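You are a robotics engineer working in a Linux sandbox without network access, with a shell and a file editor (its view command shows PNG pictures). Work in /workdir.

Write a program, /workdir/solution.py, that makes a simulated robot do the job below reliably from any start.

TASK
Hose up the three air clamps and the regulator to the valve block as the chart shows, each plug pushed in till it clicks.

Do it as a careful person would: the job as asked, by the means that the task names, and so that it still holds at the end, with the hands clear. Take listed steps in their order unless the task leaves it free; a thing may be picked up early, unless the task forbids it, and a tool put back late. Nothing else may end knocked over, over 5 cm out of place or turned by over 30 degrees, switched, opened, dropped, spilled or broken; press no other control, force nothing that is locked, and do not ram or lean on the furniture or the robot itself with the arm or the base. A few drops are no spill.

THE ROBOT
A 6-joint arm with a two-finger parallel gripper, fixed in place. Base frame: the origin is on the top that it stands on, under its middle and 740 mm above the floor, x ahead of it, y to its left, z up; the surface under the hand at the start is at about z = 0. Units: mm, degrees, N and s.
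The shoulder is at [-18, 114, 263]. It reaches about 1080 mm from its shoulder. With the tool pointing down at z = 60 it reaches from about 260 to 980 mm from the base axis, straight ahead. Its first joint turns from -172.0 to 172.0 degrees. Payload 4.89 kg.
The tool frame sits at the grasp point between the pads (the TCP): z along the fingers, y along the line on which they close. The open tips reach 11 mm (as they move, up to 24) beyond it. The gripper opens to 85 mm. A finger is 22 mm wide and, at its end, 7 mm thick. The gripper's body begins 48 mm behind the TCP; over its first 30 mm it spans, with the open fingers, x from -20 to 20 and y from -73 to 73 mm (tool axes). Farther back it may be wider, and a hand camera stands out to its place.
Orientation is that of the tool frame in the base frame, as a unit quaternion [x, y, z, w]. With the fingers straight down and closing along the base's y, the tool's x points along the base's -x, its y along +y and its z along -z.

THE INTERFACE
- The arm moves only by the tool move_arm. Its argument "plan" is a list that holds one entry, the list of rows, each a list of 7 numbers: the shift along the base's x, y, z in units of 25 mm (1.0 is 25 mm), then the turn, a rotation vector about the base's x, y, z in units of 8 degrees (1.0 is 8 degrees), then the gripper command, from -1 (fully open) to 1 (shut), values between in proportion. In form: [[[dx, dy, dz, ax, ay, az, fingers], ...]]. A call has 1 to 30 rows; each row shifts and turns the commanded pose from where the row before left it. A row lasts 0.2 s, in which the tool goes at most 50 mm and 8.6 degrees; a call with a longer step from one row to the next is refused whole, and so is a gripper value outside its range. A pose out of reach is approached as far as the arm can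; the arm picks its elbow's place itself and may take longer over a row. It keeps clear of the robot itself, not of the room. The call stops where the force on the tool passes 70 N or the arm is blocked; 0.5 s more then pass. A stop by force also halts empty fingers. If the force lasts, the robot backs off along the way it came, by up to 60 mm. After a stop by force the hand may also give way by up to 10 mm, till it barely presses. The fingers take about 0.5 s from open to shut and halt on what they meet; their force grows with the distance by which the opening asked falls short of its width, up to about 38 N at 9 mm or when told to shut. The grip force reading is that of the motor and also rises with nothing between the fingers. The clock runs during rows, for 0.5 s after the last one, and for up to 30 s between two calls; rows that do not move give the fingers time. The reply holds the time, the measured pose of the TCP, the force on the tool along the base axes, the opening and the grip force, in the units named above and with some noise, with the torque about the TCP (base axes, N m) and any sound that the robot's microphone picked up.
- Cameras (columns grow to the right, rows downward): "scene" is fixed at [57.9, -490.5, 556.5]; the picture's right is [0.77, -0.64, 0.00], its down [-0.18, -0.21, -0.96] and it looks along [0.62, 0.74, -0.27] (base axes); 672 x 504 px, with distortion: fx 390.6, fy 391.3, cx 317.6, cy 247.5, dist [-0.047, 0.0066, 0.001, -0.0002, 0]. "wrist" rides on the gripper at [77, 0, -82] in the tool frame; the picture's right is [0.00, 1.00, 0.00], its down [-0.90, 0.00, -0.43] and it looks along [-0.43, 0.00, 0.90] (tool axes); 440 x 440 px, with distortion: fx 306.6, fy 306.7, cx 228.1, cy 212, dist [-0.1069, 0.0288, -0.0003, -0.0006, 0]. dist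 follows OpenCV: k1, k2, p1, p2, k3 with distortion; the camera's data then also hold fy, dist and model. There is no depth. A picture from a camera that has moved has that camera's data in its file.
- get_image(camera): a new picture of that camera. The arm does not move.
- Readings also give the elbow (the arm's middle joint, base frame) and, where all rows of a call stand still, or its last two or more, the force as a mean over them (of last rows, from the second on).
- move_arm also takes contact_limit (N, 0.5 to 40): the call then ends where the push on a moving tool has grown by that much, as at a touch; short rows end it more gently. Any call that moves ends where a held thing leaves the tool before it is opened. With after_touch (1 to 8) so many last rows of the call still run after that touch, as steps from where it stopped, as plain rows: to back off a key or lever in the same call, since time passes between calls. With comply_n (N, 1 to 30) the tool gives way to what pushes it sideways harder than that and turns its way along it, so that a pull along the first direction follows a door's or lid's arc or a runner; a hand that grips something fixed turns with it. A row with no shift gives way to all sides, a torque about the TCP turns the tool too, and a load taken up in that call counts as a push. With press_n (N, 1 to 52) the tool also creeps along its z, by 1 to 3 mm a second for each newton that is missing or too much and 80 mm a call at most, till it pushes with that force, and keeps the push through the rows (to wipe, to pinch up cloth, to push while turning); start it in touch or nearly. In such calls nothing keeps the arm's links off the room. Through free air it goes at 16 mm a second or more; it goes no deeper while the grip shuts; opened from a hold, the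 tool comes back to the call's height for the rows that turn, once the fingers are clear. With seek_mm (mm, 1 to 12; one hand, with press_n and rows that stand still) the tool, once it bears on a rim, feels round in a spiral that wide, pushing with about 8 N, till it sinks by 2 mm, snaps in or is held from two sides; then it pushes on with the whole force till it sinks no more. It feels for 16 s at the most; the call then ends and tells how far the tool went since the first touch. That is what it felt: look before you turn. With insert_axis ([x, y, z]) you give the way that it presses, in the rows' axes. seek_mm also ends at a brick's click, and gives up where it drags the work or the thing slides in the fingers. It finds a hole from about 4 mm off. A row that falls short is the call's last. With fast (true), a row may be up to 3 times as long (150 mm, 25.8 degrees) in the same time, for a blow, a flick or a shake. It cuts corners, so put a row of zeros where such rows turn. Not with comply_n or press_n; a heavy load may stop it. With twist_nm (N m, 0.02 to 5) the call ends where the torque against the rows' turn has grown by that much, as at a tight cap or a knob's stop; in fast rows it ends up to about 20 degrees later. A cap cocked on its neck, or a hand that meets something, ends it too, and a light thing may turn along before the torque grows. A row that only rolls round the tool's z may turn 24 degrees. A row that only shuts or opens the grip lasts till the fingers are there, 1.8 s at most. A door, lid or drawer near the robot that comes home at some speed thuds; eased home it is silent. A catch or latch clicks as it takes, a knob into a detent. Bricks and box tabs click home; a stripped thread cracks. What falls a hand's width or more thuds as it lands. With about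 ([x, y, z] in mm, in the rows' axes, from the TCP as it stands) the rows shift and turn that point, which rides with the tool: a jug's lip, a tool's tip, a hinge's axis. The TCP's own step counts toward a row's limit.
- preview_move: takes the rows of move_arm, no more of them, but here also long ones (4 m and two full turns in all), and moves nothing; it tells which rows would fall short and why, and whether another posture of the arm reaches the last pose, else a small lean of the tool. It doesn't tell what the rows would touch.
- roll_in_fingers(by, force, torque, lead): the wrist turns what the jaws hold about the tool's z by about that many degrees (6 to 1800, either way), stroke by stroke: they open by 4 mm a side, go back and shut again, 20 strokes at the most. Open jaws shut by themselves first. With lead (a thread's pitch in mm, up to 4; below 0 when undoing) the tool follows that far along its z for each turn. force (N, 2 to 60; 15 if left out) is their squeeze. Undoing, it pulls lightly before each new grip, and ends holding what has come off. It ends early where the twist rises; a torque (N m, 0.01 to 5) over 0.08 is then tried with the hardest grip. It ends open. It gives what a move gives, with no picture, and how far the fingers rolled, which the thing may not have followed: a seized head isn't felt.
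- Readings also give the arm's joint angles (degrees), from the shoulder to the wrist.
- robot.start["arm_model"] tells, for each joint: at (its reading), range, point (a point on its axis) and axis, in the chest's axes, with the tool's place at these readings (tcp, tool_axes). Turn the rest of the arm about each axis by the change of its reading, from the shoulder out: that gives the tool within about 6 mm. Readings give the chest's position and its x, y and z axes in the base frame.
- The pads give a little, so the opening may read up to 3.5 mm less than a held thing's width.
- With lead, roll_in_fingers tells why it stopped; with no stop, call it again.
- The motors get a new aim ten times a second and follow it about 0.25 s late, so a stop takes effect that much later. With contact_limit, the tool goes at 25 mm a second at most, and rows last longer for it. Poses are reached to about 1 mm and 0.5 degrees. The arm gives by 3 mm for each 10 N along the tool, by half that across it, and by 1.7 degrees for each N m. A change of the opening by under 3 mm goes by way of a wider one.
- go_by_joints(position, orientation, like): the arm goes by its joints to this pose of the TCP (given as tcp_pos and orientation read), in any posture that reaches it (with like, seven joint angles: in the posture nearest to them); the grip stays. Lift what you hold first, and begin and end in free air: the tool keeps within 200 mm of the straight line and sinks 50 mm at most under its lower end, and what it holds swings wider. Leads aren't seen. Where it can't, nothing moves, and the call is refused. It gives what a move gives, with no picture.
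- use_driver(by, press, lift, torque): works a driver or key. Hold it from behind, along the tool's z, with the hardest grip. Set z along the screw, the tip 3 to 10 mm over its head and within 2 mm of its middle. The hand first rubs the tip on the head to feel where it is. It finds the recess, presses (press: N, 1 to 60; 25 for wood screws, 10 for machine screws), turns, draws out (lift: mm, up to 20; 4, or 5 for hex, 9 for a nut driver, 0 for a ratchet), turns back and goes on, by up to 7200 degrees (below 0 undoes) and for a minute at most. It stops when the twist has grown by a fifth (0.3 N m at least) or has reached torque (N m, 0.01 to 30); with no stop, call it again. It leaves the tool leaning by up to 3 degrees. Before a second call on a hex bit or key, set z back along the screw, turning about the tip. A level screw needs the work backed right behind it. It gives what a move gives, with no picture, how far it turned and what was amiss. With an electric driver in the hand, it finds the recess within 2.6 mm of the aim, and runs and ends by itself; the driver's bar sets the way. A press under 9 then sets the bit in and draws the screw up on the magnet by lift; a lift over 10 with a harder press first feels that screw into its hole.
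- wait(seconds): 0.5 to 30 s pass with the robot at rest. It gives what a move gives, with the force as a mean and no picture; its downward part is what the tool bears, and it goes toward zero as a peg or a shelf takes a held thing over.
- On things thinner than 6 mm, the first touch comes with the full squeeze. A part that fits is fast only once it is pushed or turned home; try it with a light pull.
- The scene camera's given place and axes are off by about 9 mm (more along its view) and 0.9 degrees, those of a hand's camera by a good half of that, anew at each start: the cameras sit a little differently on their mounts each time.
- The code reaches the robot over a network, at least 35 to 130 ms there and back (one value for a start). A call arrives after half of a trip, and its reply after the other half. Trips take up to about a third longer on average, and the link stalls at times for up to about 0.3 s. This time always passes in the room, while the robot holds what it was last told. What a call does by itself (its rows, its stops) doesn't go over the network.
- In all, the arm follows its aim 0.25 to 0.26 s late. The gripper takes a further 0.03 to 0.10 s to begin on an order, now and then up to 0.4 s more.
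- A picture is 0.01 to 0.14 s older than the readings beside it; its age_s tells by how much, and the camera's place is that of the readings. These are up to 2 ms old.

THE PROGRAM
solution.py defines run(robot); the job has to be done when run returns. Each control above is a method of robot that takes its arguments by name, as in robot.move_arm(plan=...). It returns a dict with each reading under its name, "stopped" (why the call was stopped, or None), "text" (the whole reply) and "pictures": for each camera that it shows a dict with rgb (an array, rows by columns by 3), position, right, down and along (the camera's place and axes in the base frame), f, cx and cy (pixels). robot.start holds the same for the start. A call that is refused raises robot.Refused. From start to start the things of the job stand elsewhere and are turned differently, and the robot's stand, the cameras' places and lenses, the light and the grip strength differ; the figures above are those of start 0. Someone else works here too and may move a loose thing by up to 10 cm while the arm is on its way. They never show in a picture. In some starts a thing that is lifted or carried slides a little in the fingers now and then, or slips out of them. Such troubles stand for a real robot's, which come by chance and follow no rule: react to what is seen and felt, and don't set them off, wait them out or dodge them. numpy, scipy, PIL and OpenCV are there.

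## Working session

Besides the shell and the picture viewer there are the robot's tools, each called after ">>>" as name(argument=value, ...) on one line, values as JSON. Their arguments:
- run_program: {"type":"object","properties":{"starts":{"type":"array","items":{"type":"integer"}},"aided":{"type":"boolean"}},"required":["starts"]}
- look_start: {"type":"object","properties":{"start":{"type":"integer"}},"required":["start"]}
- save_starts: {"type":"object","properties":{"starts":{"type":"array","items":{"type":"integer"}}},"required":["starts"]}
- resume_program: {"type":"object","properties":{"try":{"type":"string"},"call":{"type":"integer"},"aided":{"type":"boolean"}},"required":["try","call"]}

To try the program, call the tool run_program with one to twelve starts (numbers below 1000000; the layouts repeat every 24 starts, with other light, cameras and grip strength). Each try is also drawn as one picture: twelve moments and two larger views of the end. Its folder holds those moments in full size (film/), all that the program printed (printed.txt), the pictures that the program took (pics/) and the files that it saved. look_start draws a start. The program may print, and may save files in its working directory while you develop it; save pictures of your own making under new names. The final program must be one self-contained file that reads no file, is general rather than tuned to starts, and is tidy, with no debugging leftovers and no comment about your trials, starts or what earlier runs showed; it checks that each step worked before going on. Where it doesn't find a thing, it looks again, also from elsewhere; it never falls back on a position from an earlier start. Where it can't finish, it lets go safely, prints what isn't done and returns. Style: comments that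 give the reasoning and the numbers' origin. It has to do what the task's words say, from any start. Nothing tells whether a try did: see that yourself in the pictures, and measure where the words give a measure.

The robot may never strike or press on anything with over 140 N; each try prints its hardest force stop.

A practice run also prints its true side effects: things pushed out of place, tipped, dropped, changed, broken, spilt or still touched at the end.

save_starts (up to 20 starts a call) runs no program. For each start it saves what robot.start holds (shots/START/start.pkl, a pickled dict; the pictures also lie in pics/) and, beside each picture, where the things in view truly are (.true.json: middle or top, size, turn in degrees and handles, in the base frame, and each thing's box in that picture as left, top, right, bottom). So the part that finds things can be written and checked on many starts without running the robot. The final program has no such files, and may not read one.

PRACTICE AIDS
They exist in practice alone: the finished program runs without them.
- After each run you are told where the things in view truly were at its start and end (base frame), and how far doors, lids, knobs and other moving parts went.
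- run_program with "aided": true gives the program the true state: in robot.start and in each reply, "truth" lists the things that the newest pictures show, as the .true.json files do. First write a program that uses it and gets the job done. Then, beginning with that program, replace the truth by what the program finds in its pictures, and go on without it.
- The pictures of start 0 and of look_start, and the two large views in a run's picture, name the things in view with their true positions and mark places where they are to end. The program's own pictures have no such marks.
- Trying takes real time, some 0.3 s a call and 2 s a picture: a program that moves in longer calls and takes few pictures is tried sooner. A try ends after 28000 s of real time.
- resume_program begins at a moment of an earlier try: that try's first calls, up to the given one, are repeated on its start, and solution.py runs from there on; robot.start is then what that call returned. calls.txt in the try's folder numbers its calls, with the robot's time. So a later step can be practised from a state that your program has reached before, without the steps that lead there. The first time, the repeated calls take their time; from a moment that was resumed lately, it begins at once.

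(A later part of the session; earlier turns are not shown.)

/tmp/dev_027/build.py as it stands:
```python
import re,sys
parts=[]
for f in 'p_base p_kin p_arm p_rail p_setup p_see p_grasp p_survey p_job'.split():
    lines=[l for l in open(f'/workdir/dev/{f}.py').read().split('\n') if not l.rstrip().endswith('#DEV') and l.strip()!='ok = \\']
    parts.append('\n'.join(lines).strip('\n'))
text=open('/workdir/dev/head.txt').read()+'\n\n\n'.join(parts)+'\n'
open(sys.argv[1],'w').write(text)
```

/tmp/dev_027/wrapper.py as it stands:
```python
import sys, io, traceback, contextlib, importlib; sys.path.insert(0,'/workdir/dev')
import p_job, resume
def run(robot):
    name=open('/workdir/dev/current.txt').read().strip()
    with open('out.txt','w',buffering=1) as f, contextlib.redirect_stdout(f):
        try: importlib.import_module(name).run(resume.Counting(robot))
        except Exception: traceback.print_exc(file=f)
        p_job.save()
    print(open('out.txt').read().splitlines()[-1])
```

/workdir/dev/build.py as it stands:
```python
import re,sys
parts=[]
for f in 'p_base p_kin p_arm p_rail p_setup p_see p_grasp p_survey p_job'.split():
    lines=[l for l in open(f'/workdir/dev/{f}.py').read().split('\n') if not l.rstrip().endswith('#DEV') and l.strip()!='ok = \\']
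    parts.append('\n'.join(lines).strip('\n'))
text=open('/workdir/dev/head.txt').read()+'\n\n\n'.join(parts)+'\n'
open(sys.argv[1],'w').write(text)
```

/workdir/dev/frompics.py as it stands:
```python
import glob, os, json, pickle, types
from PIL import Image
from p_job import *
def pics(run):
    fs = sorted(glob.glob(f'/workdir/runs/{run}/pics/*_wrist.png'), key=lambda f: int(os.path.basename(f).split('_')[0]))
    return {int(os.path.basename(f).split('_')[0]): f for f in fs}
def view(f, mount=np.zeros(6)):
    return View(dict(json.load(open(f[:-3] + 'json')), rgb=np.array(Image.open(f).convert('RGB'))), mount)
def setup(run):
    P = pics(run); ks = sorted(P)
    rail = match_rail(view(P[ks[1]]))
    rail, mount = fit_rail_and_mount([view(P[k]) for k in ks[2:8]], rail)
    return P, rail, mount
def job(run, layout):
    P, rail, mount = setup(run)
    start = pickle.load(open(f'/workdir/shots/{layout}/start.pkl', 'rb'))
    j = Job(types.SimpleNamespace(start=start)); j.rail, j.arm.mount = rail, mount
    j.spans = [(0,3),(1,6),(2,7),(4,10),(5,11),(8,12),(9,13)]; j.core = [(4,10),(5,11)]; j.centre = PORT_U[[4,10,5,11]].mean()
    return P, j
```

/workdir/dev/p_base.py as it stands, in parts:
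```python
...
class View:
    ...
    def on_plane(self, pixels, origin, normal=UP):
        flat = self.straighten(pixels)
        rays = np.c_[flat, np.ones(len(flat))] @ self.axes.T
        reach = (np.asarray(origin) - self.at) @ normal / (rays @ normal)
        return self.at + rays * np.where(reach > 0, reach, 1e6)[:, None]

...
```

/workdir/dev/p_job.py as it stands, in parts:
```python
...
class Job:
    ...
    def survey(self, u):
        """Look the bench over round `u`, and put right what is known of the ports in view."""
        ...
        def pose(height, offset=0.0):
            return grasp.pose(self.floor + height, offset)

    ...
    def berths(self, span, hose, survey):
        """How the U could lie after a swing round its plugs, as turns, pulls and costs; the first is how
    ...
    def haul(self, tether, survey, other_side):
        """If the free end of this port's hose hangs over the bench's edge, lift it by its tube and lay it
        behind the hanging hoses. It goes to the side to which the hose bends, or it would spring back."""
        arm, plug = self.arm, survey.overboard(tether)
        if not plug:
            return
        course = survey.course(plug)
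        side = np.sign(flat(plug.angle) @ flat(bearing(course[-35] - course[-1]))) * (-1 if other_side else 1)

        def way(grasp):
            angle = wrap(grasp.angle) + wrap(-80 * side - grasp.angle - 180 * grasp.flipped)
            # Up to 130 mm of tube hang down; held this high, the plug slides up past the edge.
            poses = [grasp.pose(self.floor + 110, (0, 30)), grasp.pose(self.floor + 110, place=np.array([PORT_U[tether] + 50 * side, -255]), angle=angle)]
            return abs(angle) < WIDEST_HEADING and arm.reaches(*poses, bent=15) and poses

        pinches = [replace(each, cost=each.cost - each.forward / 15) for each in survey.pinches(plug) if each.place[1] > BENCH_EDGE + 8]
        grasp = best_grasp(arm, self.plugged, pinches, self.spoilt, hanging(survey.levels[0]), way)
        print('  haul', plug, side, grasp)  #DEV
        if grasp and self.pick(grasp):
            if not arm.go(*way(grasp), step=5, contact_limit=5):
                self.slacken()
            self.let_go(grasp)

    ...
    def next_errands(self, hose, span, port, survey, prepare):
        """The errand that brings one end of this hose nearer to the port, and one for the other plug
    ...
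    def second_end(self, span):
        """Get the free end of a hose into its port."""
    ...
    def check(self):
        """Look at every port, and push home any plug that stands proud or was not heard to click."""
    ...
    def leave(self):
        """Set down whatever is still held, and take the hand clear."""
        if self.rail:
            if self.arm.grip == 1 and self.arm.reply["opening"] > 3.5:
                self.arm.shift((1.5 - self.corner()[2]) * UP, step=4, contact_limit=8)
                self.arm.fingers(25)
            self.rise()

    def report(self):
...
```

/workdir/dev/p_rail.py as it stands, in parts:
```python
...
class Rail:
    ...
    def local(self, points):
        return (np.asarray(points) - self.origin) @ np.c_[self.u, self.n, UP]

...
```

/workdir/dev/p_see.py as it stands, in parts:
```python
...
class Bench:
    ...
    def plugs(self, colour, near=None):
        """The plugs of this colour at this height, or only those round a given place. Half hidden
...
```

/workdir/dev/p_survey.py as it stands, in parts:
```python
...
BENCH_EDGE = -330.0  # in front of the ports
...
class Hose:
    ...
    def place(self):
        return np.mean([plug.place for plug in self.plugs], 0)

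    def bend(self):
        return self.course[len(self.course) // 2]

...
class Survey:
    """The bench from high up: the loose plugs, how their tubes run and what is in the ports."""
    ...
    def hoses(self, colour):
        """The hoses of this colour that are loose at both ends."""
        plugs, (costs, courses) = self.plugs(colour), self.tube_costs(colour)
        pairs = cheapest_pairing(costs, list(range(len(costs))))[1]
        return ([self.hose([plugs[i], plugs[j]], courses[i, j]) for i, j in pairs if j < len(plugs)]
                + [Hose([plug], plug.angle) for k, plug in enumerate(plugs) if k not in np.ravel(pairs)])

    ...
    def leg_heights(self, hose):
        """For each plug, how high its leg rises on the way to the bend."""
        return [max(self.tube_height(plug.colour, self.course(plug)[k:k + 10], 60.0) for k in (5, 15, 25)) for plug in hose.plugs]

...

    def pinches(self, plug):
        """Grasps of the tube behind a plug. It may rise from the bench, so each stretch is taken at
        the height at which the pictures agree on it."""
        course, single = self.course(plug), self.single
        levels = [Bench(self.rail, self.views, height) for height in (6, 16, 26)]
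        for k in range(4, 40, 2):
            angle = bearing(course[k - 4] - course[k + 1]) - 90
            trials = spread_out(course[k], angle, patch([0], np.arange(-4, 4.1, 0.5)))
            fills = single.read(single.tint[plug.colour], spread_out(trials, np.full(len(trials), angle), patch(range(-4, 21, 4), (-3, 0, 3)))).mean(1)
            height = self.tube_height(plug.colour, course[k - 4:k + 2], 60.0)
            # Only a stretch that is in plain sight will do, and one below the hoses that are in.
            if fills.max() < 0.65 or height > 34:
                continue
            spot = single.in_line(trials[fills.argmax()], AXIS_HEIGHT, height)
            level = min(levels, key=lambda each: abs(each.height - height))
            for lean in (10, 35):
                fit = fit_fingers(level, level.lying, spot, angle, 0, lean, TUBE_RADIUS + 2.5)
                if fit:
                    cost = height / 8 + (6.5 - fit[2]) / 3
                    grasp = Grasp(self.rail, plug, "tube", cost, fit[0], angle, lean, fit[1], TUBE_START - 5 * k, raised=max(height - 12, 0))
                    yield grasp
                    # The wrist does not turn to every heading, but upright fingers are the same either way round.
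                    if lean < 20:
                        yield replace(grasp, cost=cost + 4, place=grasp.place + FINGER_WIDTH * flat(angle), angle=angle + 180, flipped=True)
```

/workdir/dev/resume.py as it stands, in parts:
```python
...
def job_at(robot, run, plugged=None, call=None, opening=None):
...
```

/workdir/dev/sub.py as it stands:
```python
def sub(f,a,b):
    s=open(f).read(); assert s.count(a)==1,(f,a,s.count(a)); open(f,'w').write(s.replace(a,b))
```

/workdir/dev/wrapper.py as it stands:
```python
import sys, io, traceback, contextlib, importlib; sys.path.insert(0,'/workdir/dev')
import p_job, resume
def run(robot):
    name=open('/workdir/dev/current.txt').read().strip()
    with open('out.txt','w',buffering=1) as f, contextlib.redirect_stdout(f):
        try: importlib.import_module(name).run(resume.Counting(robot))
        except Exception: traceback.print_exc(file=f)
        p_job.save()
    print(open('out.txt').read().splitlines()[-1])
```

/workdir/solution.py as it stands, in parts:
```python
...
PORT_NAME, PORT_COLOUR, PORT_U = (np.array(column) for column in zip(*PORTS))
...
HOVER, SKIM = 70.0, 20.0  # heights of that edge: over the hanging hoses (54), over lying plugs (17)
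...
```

View /tmp/m.png

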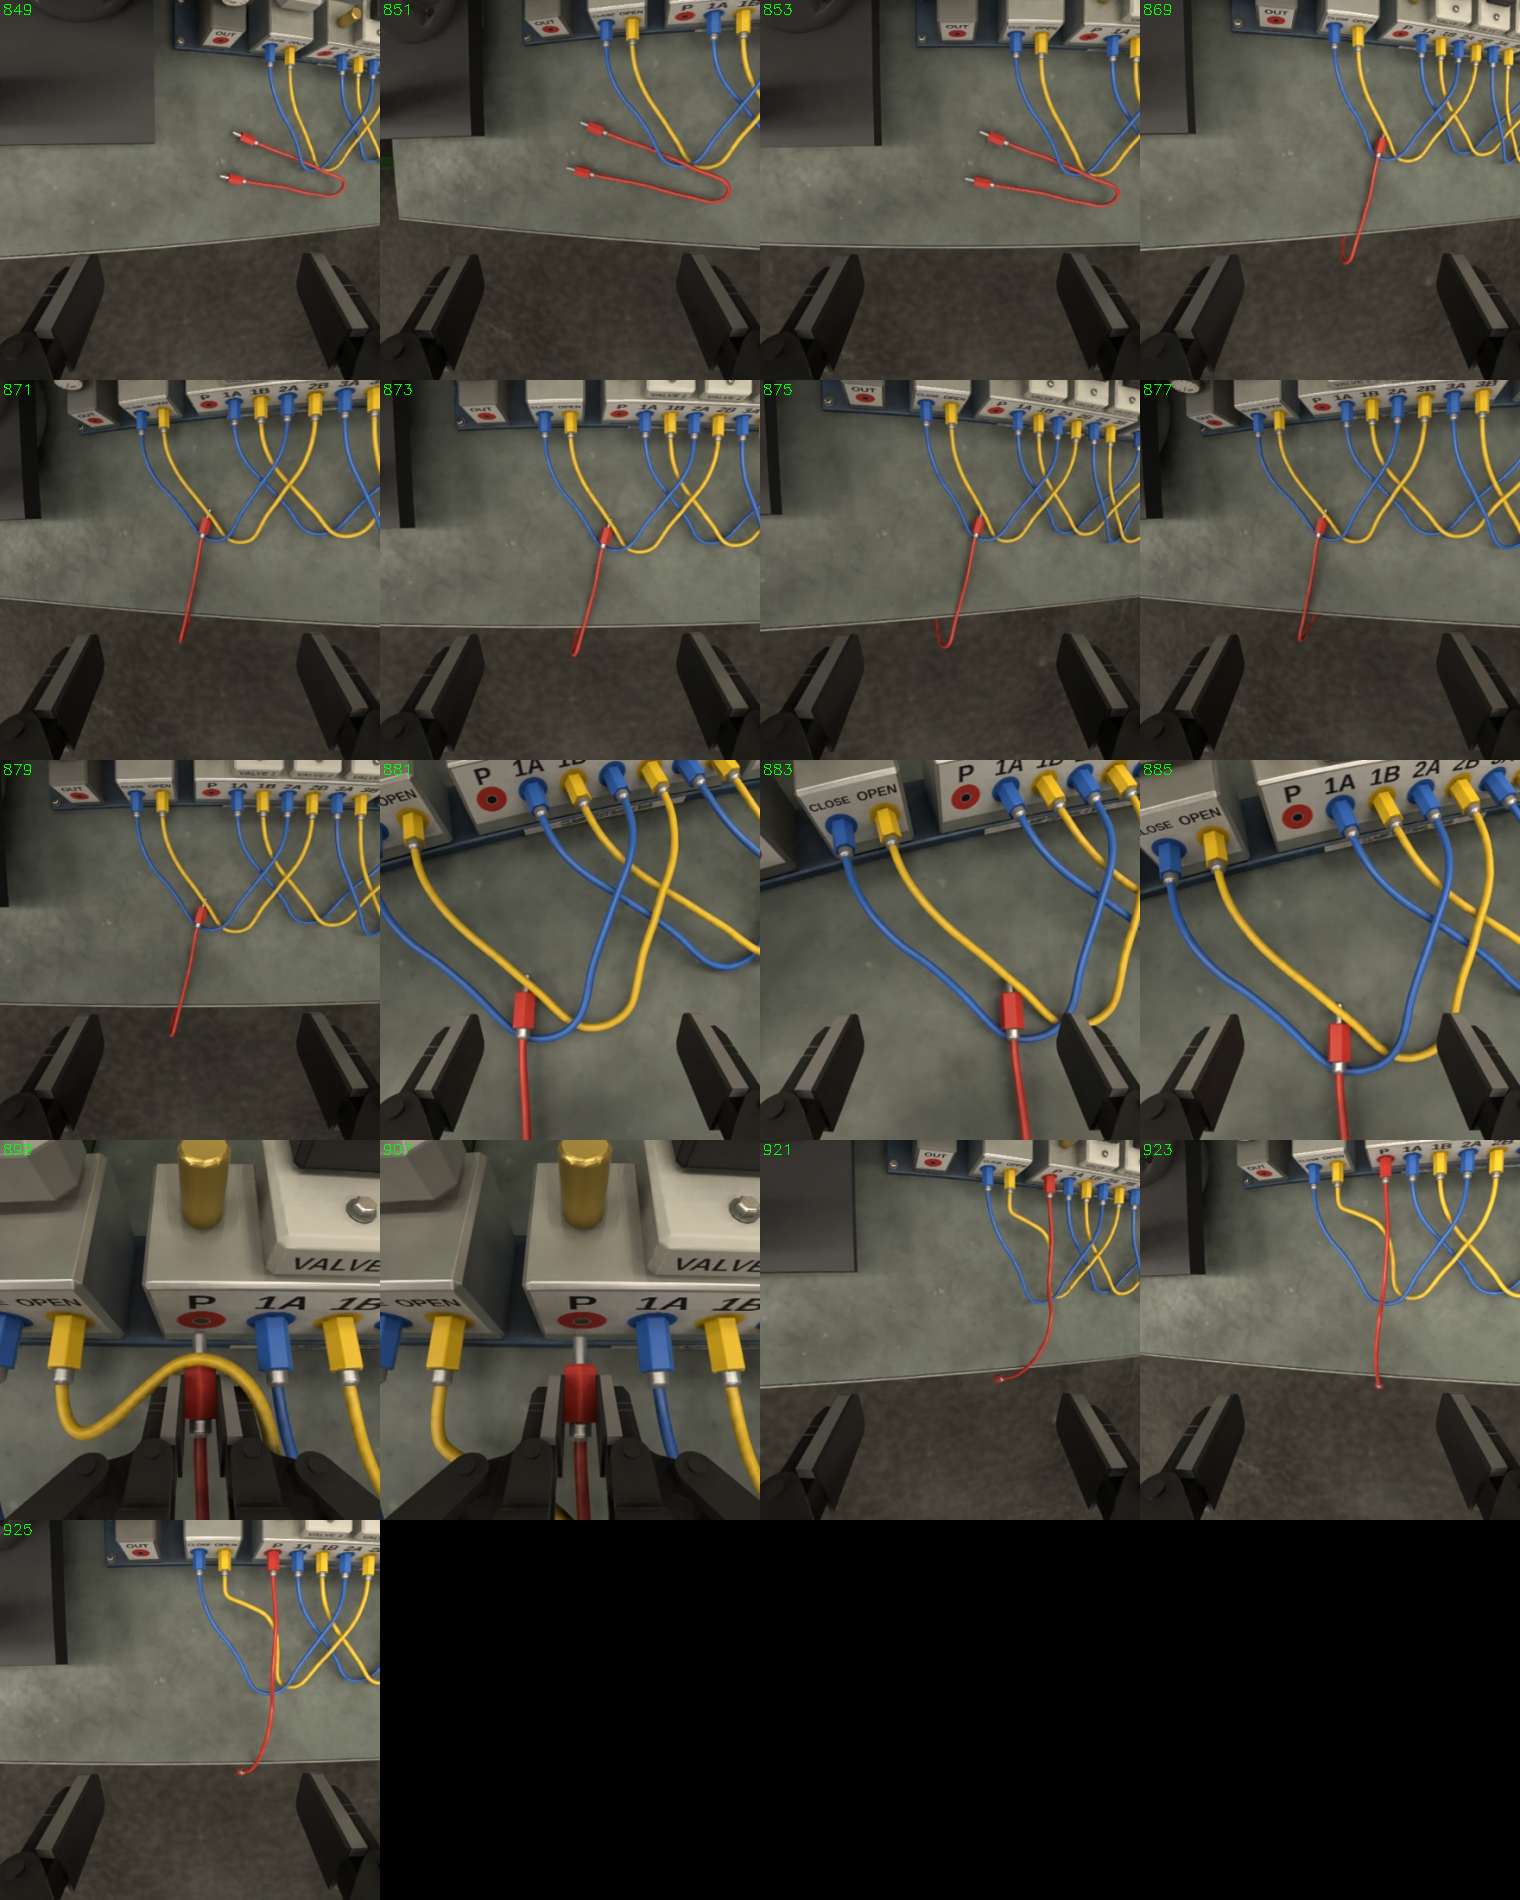

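```bash
cd /workdir/dev; cat > t_563b.py <<'E'
from frompics import *
P, j = job('041_start563', 11)
j.plugged = set(range(1, 14)) - {3}
s = Survey(j.rail, [view(P[k], j.arm.mount) for k in (853, 851, 849)])
hose = s.hoses('red')[0]
print(hose, hose.axis, hose.place(), hose.bend(), s.leg_heights(hose))
turns, pulls, costs = j.berths((0,3), hose, s)
print(costs[0], [(round(hose.axis + turns[k]), pulls[k], round(costs[k], 1)) for k in np.argsort(costs)[:12]])
class Stop(Exception): pass
def pick(g): print(g, g.place, g.angle); raise Stop
j.pick = pick
try: print(j.next_errands(hose, (0,3), 3, s, True))
except Stop: pass
s = Survey(j.rail, [view(P[k], j.arm.mount) for k in (873, 871, 869)])
print(s.plugs('red'))
for k in (853, 869, 871, 873, 925):
    v = view(P[k], j.arm.mount); print(k, j.rail.local(v.at).round())
v = view(P[853], j.arm.mount); print(j.rail.local(v.on_plane([(220, 285)], j.rail.origin)))
E
python3 t_563b.py; cd ..; grep -n "" runs/041_start563/calls.txt | awk '{print $0}' | sed -n 795,880p | awk '{printf "%s %s %s | ", $1,$2,$4}'; ls runs/041_start563/film
```

```text
[r(-148,-214,78|0.97), r(-126,-144,68|0.97)] 74.73844104343812 [-136.625 -179.375] [  81.63241957 -238.43518317] [np.float64(5.0), np.float64(25.0)]
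15.196510295156752 [(-20, np.float64(0.0), np.float64(3.4)), (0, np.float64(0.0), np.float64(3.5)), (-25, np.float64(0.0), np.float64(3.6)), (-15, np.float64(0.0), np.float64(3.6)), (-5, np.float64(0.0), np.float64(3.6)), (-10, np.float64(0.0), np.float64(3.6)), (-30, np.float64(0.0), np.float64(3.8)), (-35, np.float64(0.0), np.float64(4.0)), (5, np.float64(0.0), np.float64(4.1)), (-40, np.float64(0.0), np.float64(4.2)), (10, np.float64(0.0), np.float64(4.7)), (-45, np.float64(0.0), np.float64(4.8))]
  legs 5.0 25.0
  swing 75 -20 0.0 15.2 3.4
[tube a-168 l10 y-0 r0.0 o26 e[0. 0.] c4.4] [  16.58637271 -248.57744352] 77.80039515319186
[r(-14,-172,-16|0.96)]
853 [-187. -158.  431.]
869 [-199. -174.  433.]
871 [  79. -174.  433.]
873 [ -60. -159.  433.]
925 [-111. -161.  436.]
[[-2.00046956e+02 -3.25786250e+02 -1.44328993e-15]]
795:795 1442.6 move_arm | 796:796 1443.6 move_arm | 797:797 1445.2 move_arm | 798:798 1446.5 move_arm | 799:799 1453.1 move_arm | 800:800 1459.7 move_arm | 801:801 1461.3 move_arm | 802:802 1462.6 move_arm | 803:803 1466.0 move_arm | 804:804 1469.2 move_arm | 805:805 1471.2 move_arm | 806:806 1471.2 get_image | 807:807 1473.4 move_arm | 808:808 1473.5 get_image | 809:809 1475.0 move_arm | 810:810 1475.1 get_image | 811:811 1477.3 move_arm | 812:812 1477.3 get_image | 813:813 1479.5 move_arm | 814:814 1479.6 get_image | 815:815 1481.2 move_arm | 816:816 1481.2 get_image | 817:817 1484.2 move_arm | 818:818 1484.3 get_image | 819:819 1485.7 move_arm | 820:820 1485.7 get_image | 821:821 1487.1 move_arm | 822:822 1487.2 get_image | 823:823 1489.9 move_arm | 824:824 1492.9 move_arm | 825:825 1494.8 move_arm | 826:826 1497.5 move_arm | 827:827 1500.3 move_arm | 828:828 1501.5 move_arm | 829:829 1502.7 move_arm | 830:830 1503.6 move_arm | 831:831 1505.2 move_arm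 | 832:832 1506.8 move_arm | 833:833 1509.3 move_arm | 834:834 1515.3 move_arm | 835:835 1517.5 move_arm | 836:836 1517.6 get_image | 837:837 1524.2 move_arm | 838:838 1530.7 move_arm | 839:839 1536.1 move_arm | 840:840 1542.7 move_arm | 841:841 1544.5 move_arm | 842:842 1546.6 move_arm | 843:843 1546.7 get_image | 844:844 1547.7 move_arm | 845:845 1549.9 move_arm | 846:846 1551.0 move_arm | 847:847 1552.2 move_arm | 848:848 1553.6 move_arm | 849:849 1554.6 move_arm | 850:850 1559.7 move_arm | 851:851 1560.9 move_arm | 852:852 1562.7 move_arm | 853:853 1564.7 move_arm | 854:854 1571.2 move_arm | 855:855 1574.6 move_arm | 856:856 1577.0 move_arm | 857:857 1577.1 get_image | 858:858 1579.2 move_arm | 859:859 1579.3 get_image | 860:860 1580.9 move_arm | 861:861 1580.9 get_image | 862:862 1582.9 move_arm | 863:863 1583.0 get_image | 864:864 1585.2 move_arm | 865:865 1585.2 get_image | 866:866 1586.8 move_arm | 867:867 1586.9 get_image | 868:868 1590.2 move_arm | 869:869 1590.3 get_image | 870:870 1592.5 move_arm | 871:871 1592.5 get_image | 872:872 1594.1 move_arm | 873:873 1594.2 get_image | 874:874 1596.1 move_arm | 875:875 1596.2 get_image | 876:876 1598.4 move_arm | 877:877 1598.4 get_image | 878:878 1600.0 move_arm | 879:879 1600.1 get_image | 880:880 1602.5 move_arm | 00_0s.png
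01_54s.png
02_104s.png
03_178s.png
04_278s.png
05_431s.png
06_666s.png
07_823s.png
08_1014s.png
09_1248s.png
10_1543s.png
11_1857s.png
```

```bash
cd /workdir/dev; cat sub.py; python3 - <<'E'
from sub import sub
sub('p_survey.py', '''    def pinches(self, plug):
        """Grasps of the tube behind a plug. It may rise from the bench, so each stretch is taken at
        the height at which the pictures agree on it."""''', '''    def pinches(self, plug, highest=34.0):
        """Grasps of the tube behind a plug, by default only below the hoses that are in. It may rise
        from the bench, so each stretch is taken at the height at which the pictures agree on it."""''')
sub('p_survey.py', '''course[k - 4:k + 2], 60.0)
            # Only a stretch that is in plain sight will do, and one below the hoses that are in.
            if fills.max() < 0.65 or height > 34:''', '''course[k - 4:k + 2], highest + 26)
            # Only a stretch that is in plain sight will do.
            if fills.max() < 0.65 or height > highest:''')
sub('p_job.py', '''            # Up to 130 mm of tube hang down; held this high, the plug slides up past the edge.
            poses = [grasp.pose(self.floor + 110, (0, 30)), grasp.pose(self.floor + 110, place=np.array([PORT_U[tether] + 50 * side, -255]), angle=angle)]''',
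'''            # Up to 130 mm of tube hang down; lifted this far, the plug slides up past the edge.
            height = self.floor + grasp.raised + 110
            poses = [grasp.pose(height, (0, 30)), grasp.pose(height, place=np.array([PORT_U[tether] + 50 * side, -255]), angle=angle)]''')
sub('p_job.py', '''        pinches = [replace(each, cost=each.cost - each.forward / 15) for each in survey.pinches(plug) if each.place[1] > BENCH_EDGE + 8]''',
'''        # A U that stands on edge arches over the bench, up to the height at which the fingers come in.
        pinches = [replace(each, cost=each.cost - each.forward / 15) for each in survey.pinches(plug, HOVER) if each.place[1] > BENCH_EDGE + 8]''')
E
cat > t_563c.py <<'E'
from frompics import *
P, j = job('041_start563', 11)
j.plugged = set(range(1, 14))
ks = [k for k in sorted(P) if 921 <= k <= 956]
j.pick = lambda g: print(g.place, g.angle, g.raised)
for i in range(0, len(ks) - 2, 3):
    s = Survey(j.rail, [view(P[k], j.arm.mount) for k in ks[i:i + 3][::-1]]); s.tethers = [3]
    j.haul(3, s, False); j.haul(3, s, True)
pickle.dump(dict(rail=j.rail, mount=j.arm.mount, start=dict(j.arm.robot.start, pictures=None), states=[]), open('/workdir/runs/041_start563/log.pkl', 'wb'))
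E
python3 t_563c.py
cat > x_563.py <<'E'
from resume import *
def run(robot):
    job = job_at(robot, '041_start563', plugged=range(1, 14))
    job.lost = 0
    job.second_end((0, 3)); job.check(); job.leave(); job.report()
E
echo x_563 > current.txt; cp wrapper.py ../solution.py
```

```text
def sub(f,a,b):
    s=open(f).read(); assert s.count(a)==1,(f,a,s.count(a)); open(f,'w').write(s.replace(a,b))
  overboard 2 62
  haul r(-62,-452,158|1.00) -1.0 [tube a-143 l10 y-185 r0.0 o26 z27 e[0. 0.] c23.6]
[ -18.46969044 -315.34503521] -26.81128212604608 27.0
  overboard 2 62
  haul r(-62,-452,158|1.00) 1.0 [tube a-143 l10 y-185 r0.0 o26 z27 e[0. 0.] c23.6]
[ -18.46969044 -315.34503521] -26.81128212604608 27.0
  overboard 1 61
  haul r(-40,-462,168|1.00) -1.0 [tube a-146 l10 y-180 r0.0 o26 z26 e[0. 0.] c23.5]
[ -14.48636013 -318.29703304] -12.000000000000028 26.0
  overboard 1 61
  haul r(-40,-462,168|1.00) 1.0 [tube a-146 l10 y-180 r0.0 o26 z26 e[0. 0.] c23.5]
[ -14.48636013 -318.29703304] -12.000000000000028 26.0
  overboard 2 63
  haul r(-79,-437,148|1.00) -1.0 [tube a-157 l10 y-175 r0.0 o26 z44 e[0. 0.] c27.1]
[ -16.59655445 -291.23370566] -26.999999999999943 44.0
  overboard 2 63
  haul r(-79,-437,148|1.00) 1.0 [tube a-157 l10 y-175 r0.0 o26 z44 e[0. 0.] c27.1]
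[ -16.59655445 -291.23370566] -26.999999999999943 44.0
  overboard 2 62
  haul r(-62,-451,158|1.00) -1.0 [tube a-143 l10 y-184 r0.0 o26 z27 e[0. 0.] c23.6]
[ -18.32102364 -314.71732181] -26.40013161132171 27.0
  overboard 2 62
  haul r(-62,-451,158|1.00) 1.0 [tube a-143 l10 y-184 r0.0 o26 z27 e[0. 0.] c23.6]
[ -18.32102364 -314.71732181] -26.40013161132171 27.0
  overboard 1 61
  haul r(-40,-462,168|1.00) -1.0 [tube a-145 l10 y-180 r0.0 o26 z25 e[0. 0.] c23.4]
[ -14.54218149 -318.57672599] -12.000000000000028 25.0
  overboard 1 61
  haul r(-40,-462,168|1.00) 1.0 [tube a-145 l10 y-180 r0.0 o26 z25 e[0. 0.] c23.4]
[ -14.54218149 -318.57672599] -12.000000000000028 25.0
  overboard 2 63
  haul r(-78,-438,149|1.00) -1.0 [tube a-157 l10 y-175 r0.0 o26 z44 e[0. 0.] c27.1]
[ -16.16793474 -291.60868437] -26.0 44.0
  overboard 2 63
  haul r(-78,-438,149|1.00) 1.0 [tube a-157 l10 y-175 r0.0 o26 z44 e[0. 0.] c27.1]
[ -16.16793474 -291.60868437] -26.0 44.0
```

>>> resume_program(try="041_start563", call=856)

```text
start 563: the program ran to its end; ended at 1763 s after 97 calls; force stops 0; side effects: none; picture: runs/042_start563/film.png
truly, at the start (base frame, mm): red air hose middle [281.0, -301.0, 9.0]; red hose plug middle [169.0, -236.0, 8.0], turned 50.0 degrees; red hose plug middle [192.0, -211.0, 8.0], turned 54.0 degrees; blue air hose middle [307.0, -291.0, 6.0]; blue hose plug middle [264.0, -175.0, 9.0], turned -153.0 degrees; blue hose plug middle [292.0, -165.0, 8.0], turned -178.0 degrees; yellow air hose middle [442.0, -293.0, 4.0]; yellow hose plug middle [411.0, -167.0, 8.0], turned 4.0 degrees; yellow hose plug middle [458.0, -164.0, 8.0], turned 3.0 degrees; blue air hose middle [529.0, -277.0, 4.0]; blue hose plug middle [546.0, -148.0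, 8.0], turned -18.0 degrees; blue hose plug middle [590.0, -164.0, 8.0], turned -18.0 degrees; yellow air hose middle [646.0, -268.0, 4.0]; yellow hose plug middle [645.0, -139.0, 8.0], turned -10.0 degrees; yellow hose plug middle [692.0, -148.0, 8.0], turned -10.0 degrees; blue air hose middle [826.0, -269.0, 14.0]
truly, at the end (base frame, mm): red air hose middle [347.0, -186.0, 54.0]; red hose plug middle [255.0, -69.0, 50.0], turned 0.0 degrees; red hose plug middle [442.0, -70.0, 50.0], turned 83.0 degrees; blue air hose middle [443.0, -186.0, 49.0]; blue hose plug middle [550.0, -69.0, 50.0], turned 179.0 degrees; blue hose plug middle [337.0, -69.0, 50.0], turned -179.0 degrees; yellow air hose middle [484.0, -178.0, 43.0]; yellow hose plug middle [373.0, -69.0, 50.0], turned -1.0 degrees; yellow hose plug middle [586.0, -69.0, 50.0], turned 0.0 degrees; blue air hose middle [603.0, -177.0, 28.0]; blue hose plug middle [478.0, -69.0, 50.0], turned 1.0 degrees; blue hose plug middle [727.0, -69.0, 50.0], turned -1.0 degrees; yellow air hose middle [638.0, -178.0, 35.0]; yellow hose plug middle [514.0, -69.0, 50.0], turned 1.0 degrees; yellow hose plug middle [763.0, -70.0, 50.0], turned -1.0 degrees; blue air hose middle [715.0, -183.0, 33.0]
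All 7 hoses are connected as the chart shows, and every plug has clicked.
```

```bash
cd /workdir/dev; echo p_job > current.txt; python3 build.py /workdir/solution.py; cp ../solution.py bak/solution_043.py; cd ..; python3 -c "import solution; print('ok')"; diff dev/bak/solution_041.py solution.py; cat runs/042_start563/out.txt | cut -c1-170
```

```text
ok
1101,1103c1101,1103
<     def pinches(self, plug):
<         """Grasps of the tube behind a plug. It may rise from the bench, so each stretch is taken at
<         the height at which the pictures agree on it."""
---
>     def pinches(self, plug, highest=34.0):
>         """Grasps of the tube behind a plug, by default only below the hoses that are in. It may rise
>         from the bench, so each stretch is taken at the height at which the pictures agree on it."""
1110,1112c1110,1112
<             height = self.tube_height(plug.colour, course[k - 4:k + 2], 60.0)
<             # Only a stretch that is in plain sight will do, and one below the hoses that are in.
<             if fills.max() < 0.65 or height > 34:
---
>             height = self.tube_height(plug.colour, course[k - 4:k + 2], highest + 26)
>             # Only a stretch that is in plain sight will do.
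>             if fills.max() < 0.65 or height > highest:
1535,1536c1535,1537
<             # Up to 130 mm of tube hang down; held this high, the plug slides up past the edge.
<             poses = [grasp.pose(self.floor + 110, (0, 30)), grasp.pose(self.floor + 110, place=np.array([PORT_U[tether] + 50 * side, -255]), angle=angle)]
---
>             # Up to 130 mm of tube hang down; lifted this far, the plug slides up past the edge.
>             height = self.floor + grasp.raised + 110
>             poses = [grasp.pose(height, (0, 30)), grasp.pose(height, place=np.array([PORT_U[tether] + 50 * side, -255]), angle=angle)]
1539c1540,1541
<         pinches = [replace(each, cost=each.cost - each.forward / 15) for each in survey.pinches(plug) if each.place[1] > BENCH_EDGE + 8]
---
>         # A U that stands on edge arches over the bench, up to the height at which the fingers come in.
>         pinches = [replace(each, cost=each.cost - each.forward / 15) for each in survey.pinches(plug, HOVER) if each.place[1] > BENCH_EDGE + 8]
#0 c6 t1582 survey -110
  mate 60
#1 c12 t1588 survey -50
  mate 60
  overboard 1 61
  haul r(-39,-462,169|1.00) -1.0 [tube a-146 l10 y-181 r0.0 o26 z26 e[0. 0.] c23.5]
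  pick r(-39,-462,169|1.00) [tube a-146 l10 y-181 r0.0 o26 z26 e[0. 0.] c23.5] h23.9 f1 w5.3  move
#2 c31 t1639 survey -170
  mate (r(-138,-157,70|0.97), 12, 12) 80
  pick r(-138,-157,70|1.00) [body a-6 l45 y0 r0 o30 e[0. 0.] c0.0] h0.7 f1 w17.4  
  REGULATOR OUT r0 seen [-1.8 -3.5] 4 s0.83 f23.5 | [-0.2  6.9 -1.4] False on [-0.1 14.8 -0.7] True
#5 c66 t1706 survey 360
  reseat 7 2.0 True ['snap'] 1
#6 c85 t1749 survey 360
#7 c91 t1756 survey 150
#8 c97 t1763 survey -80
All 7 hoses are connected as the chart shows, and every plug has clicked.
```

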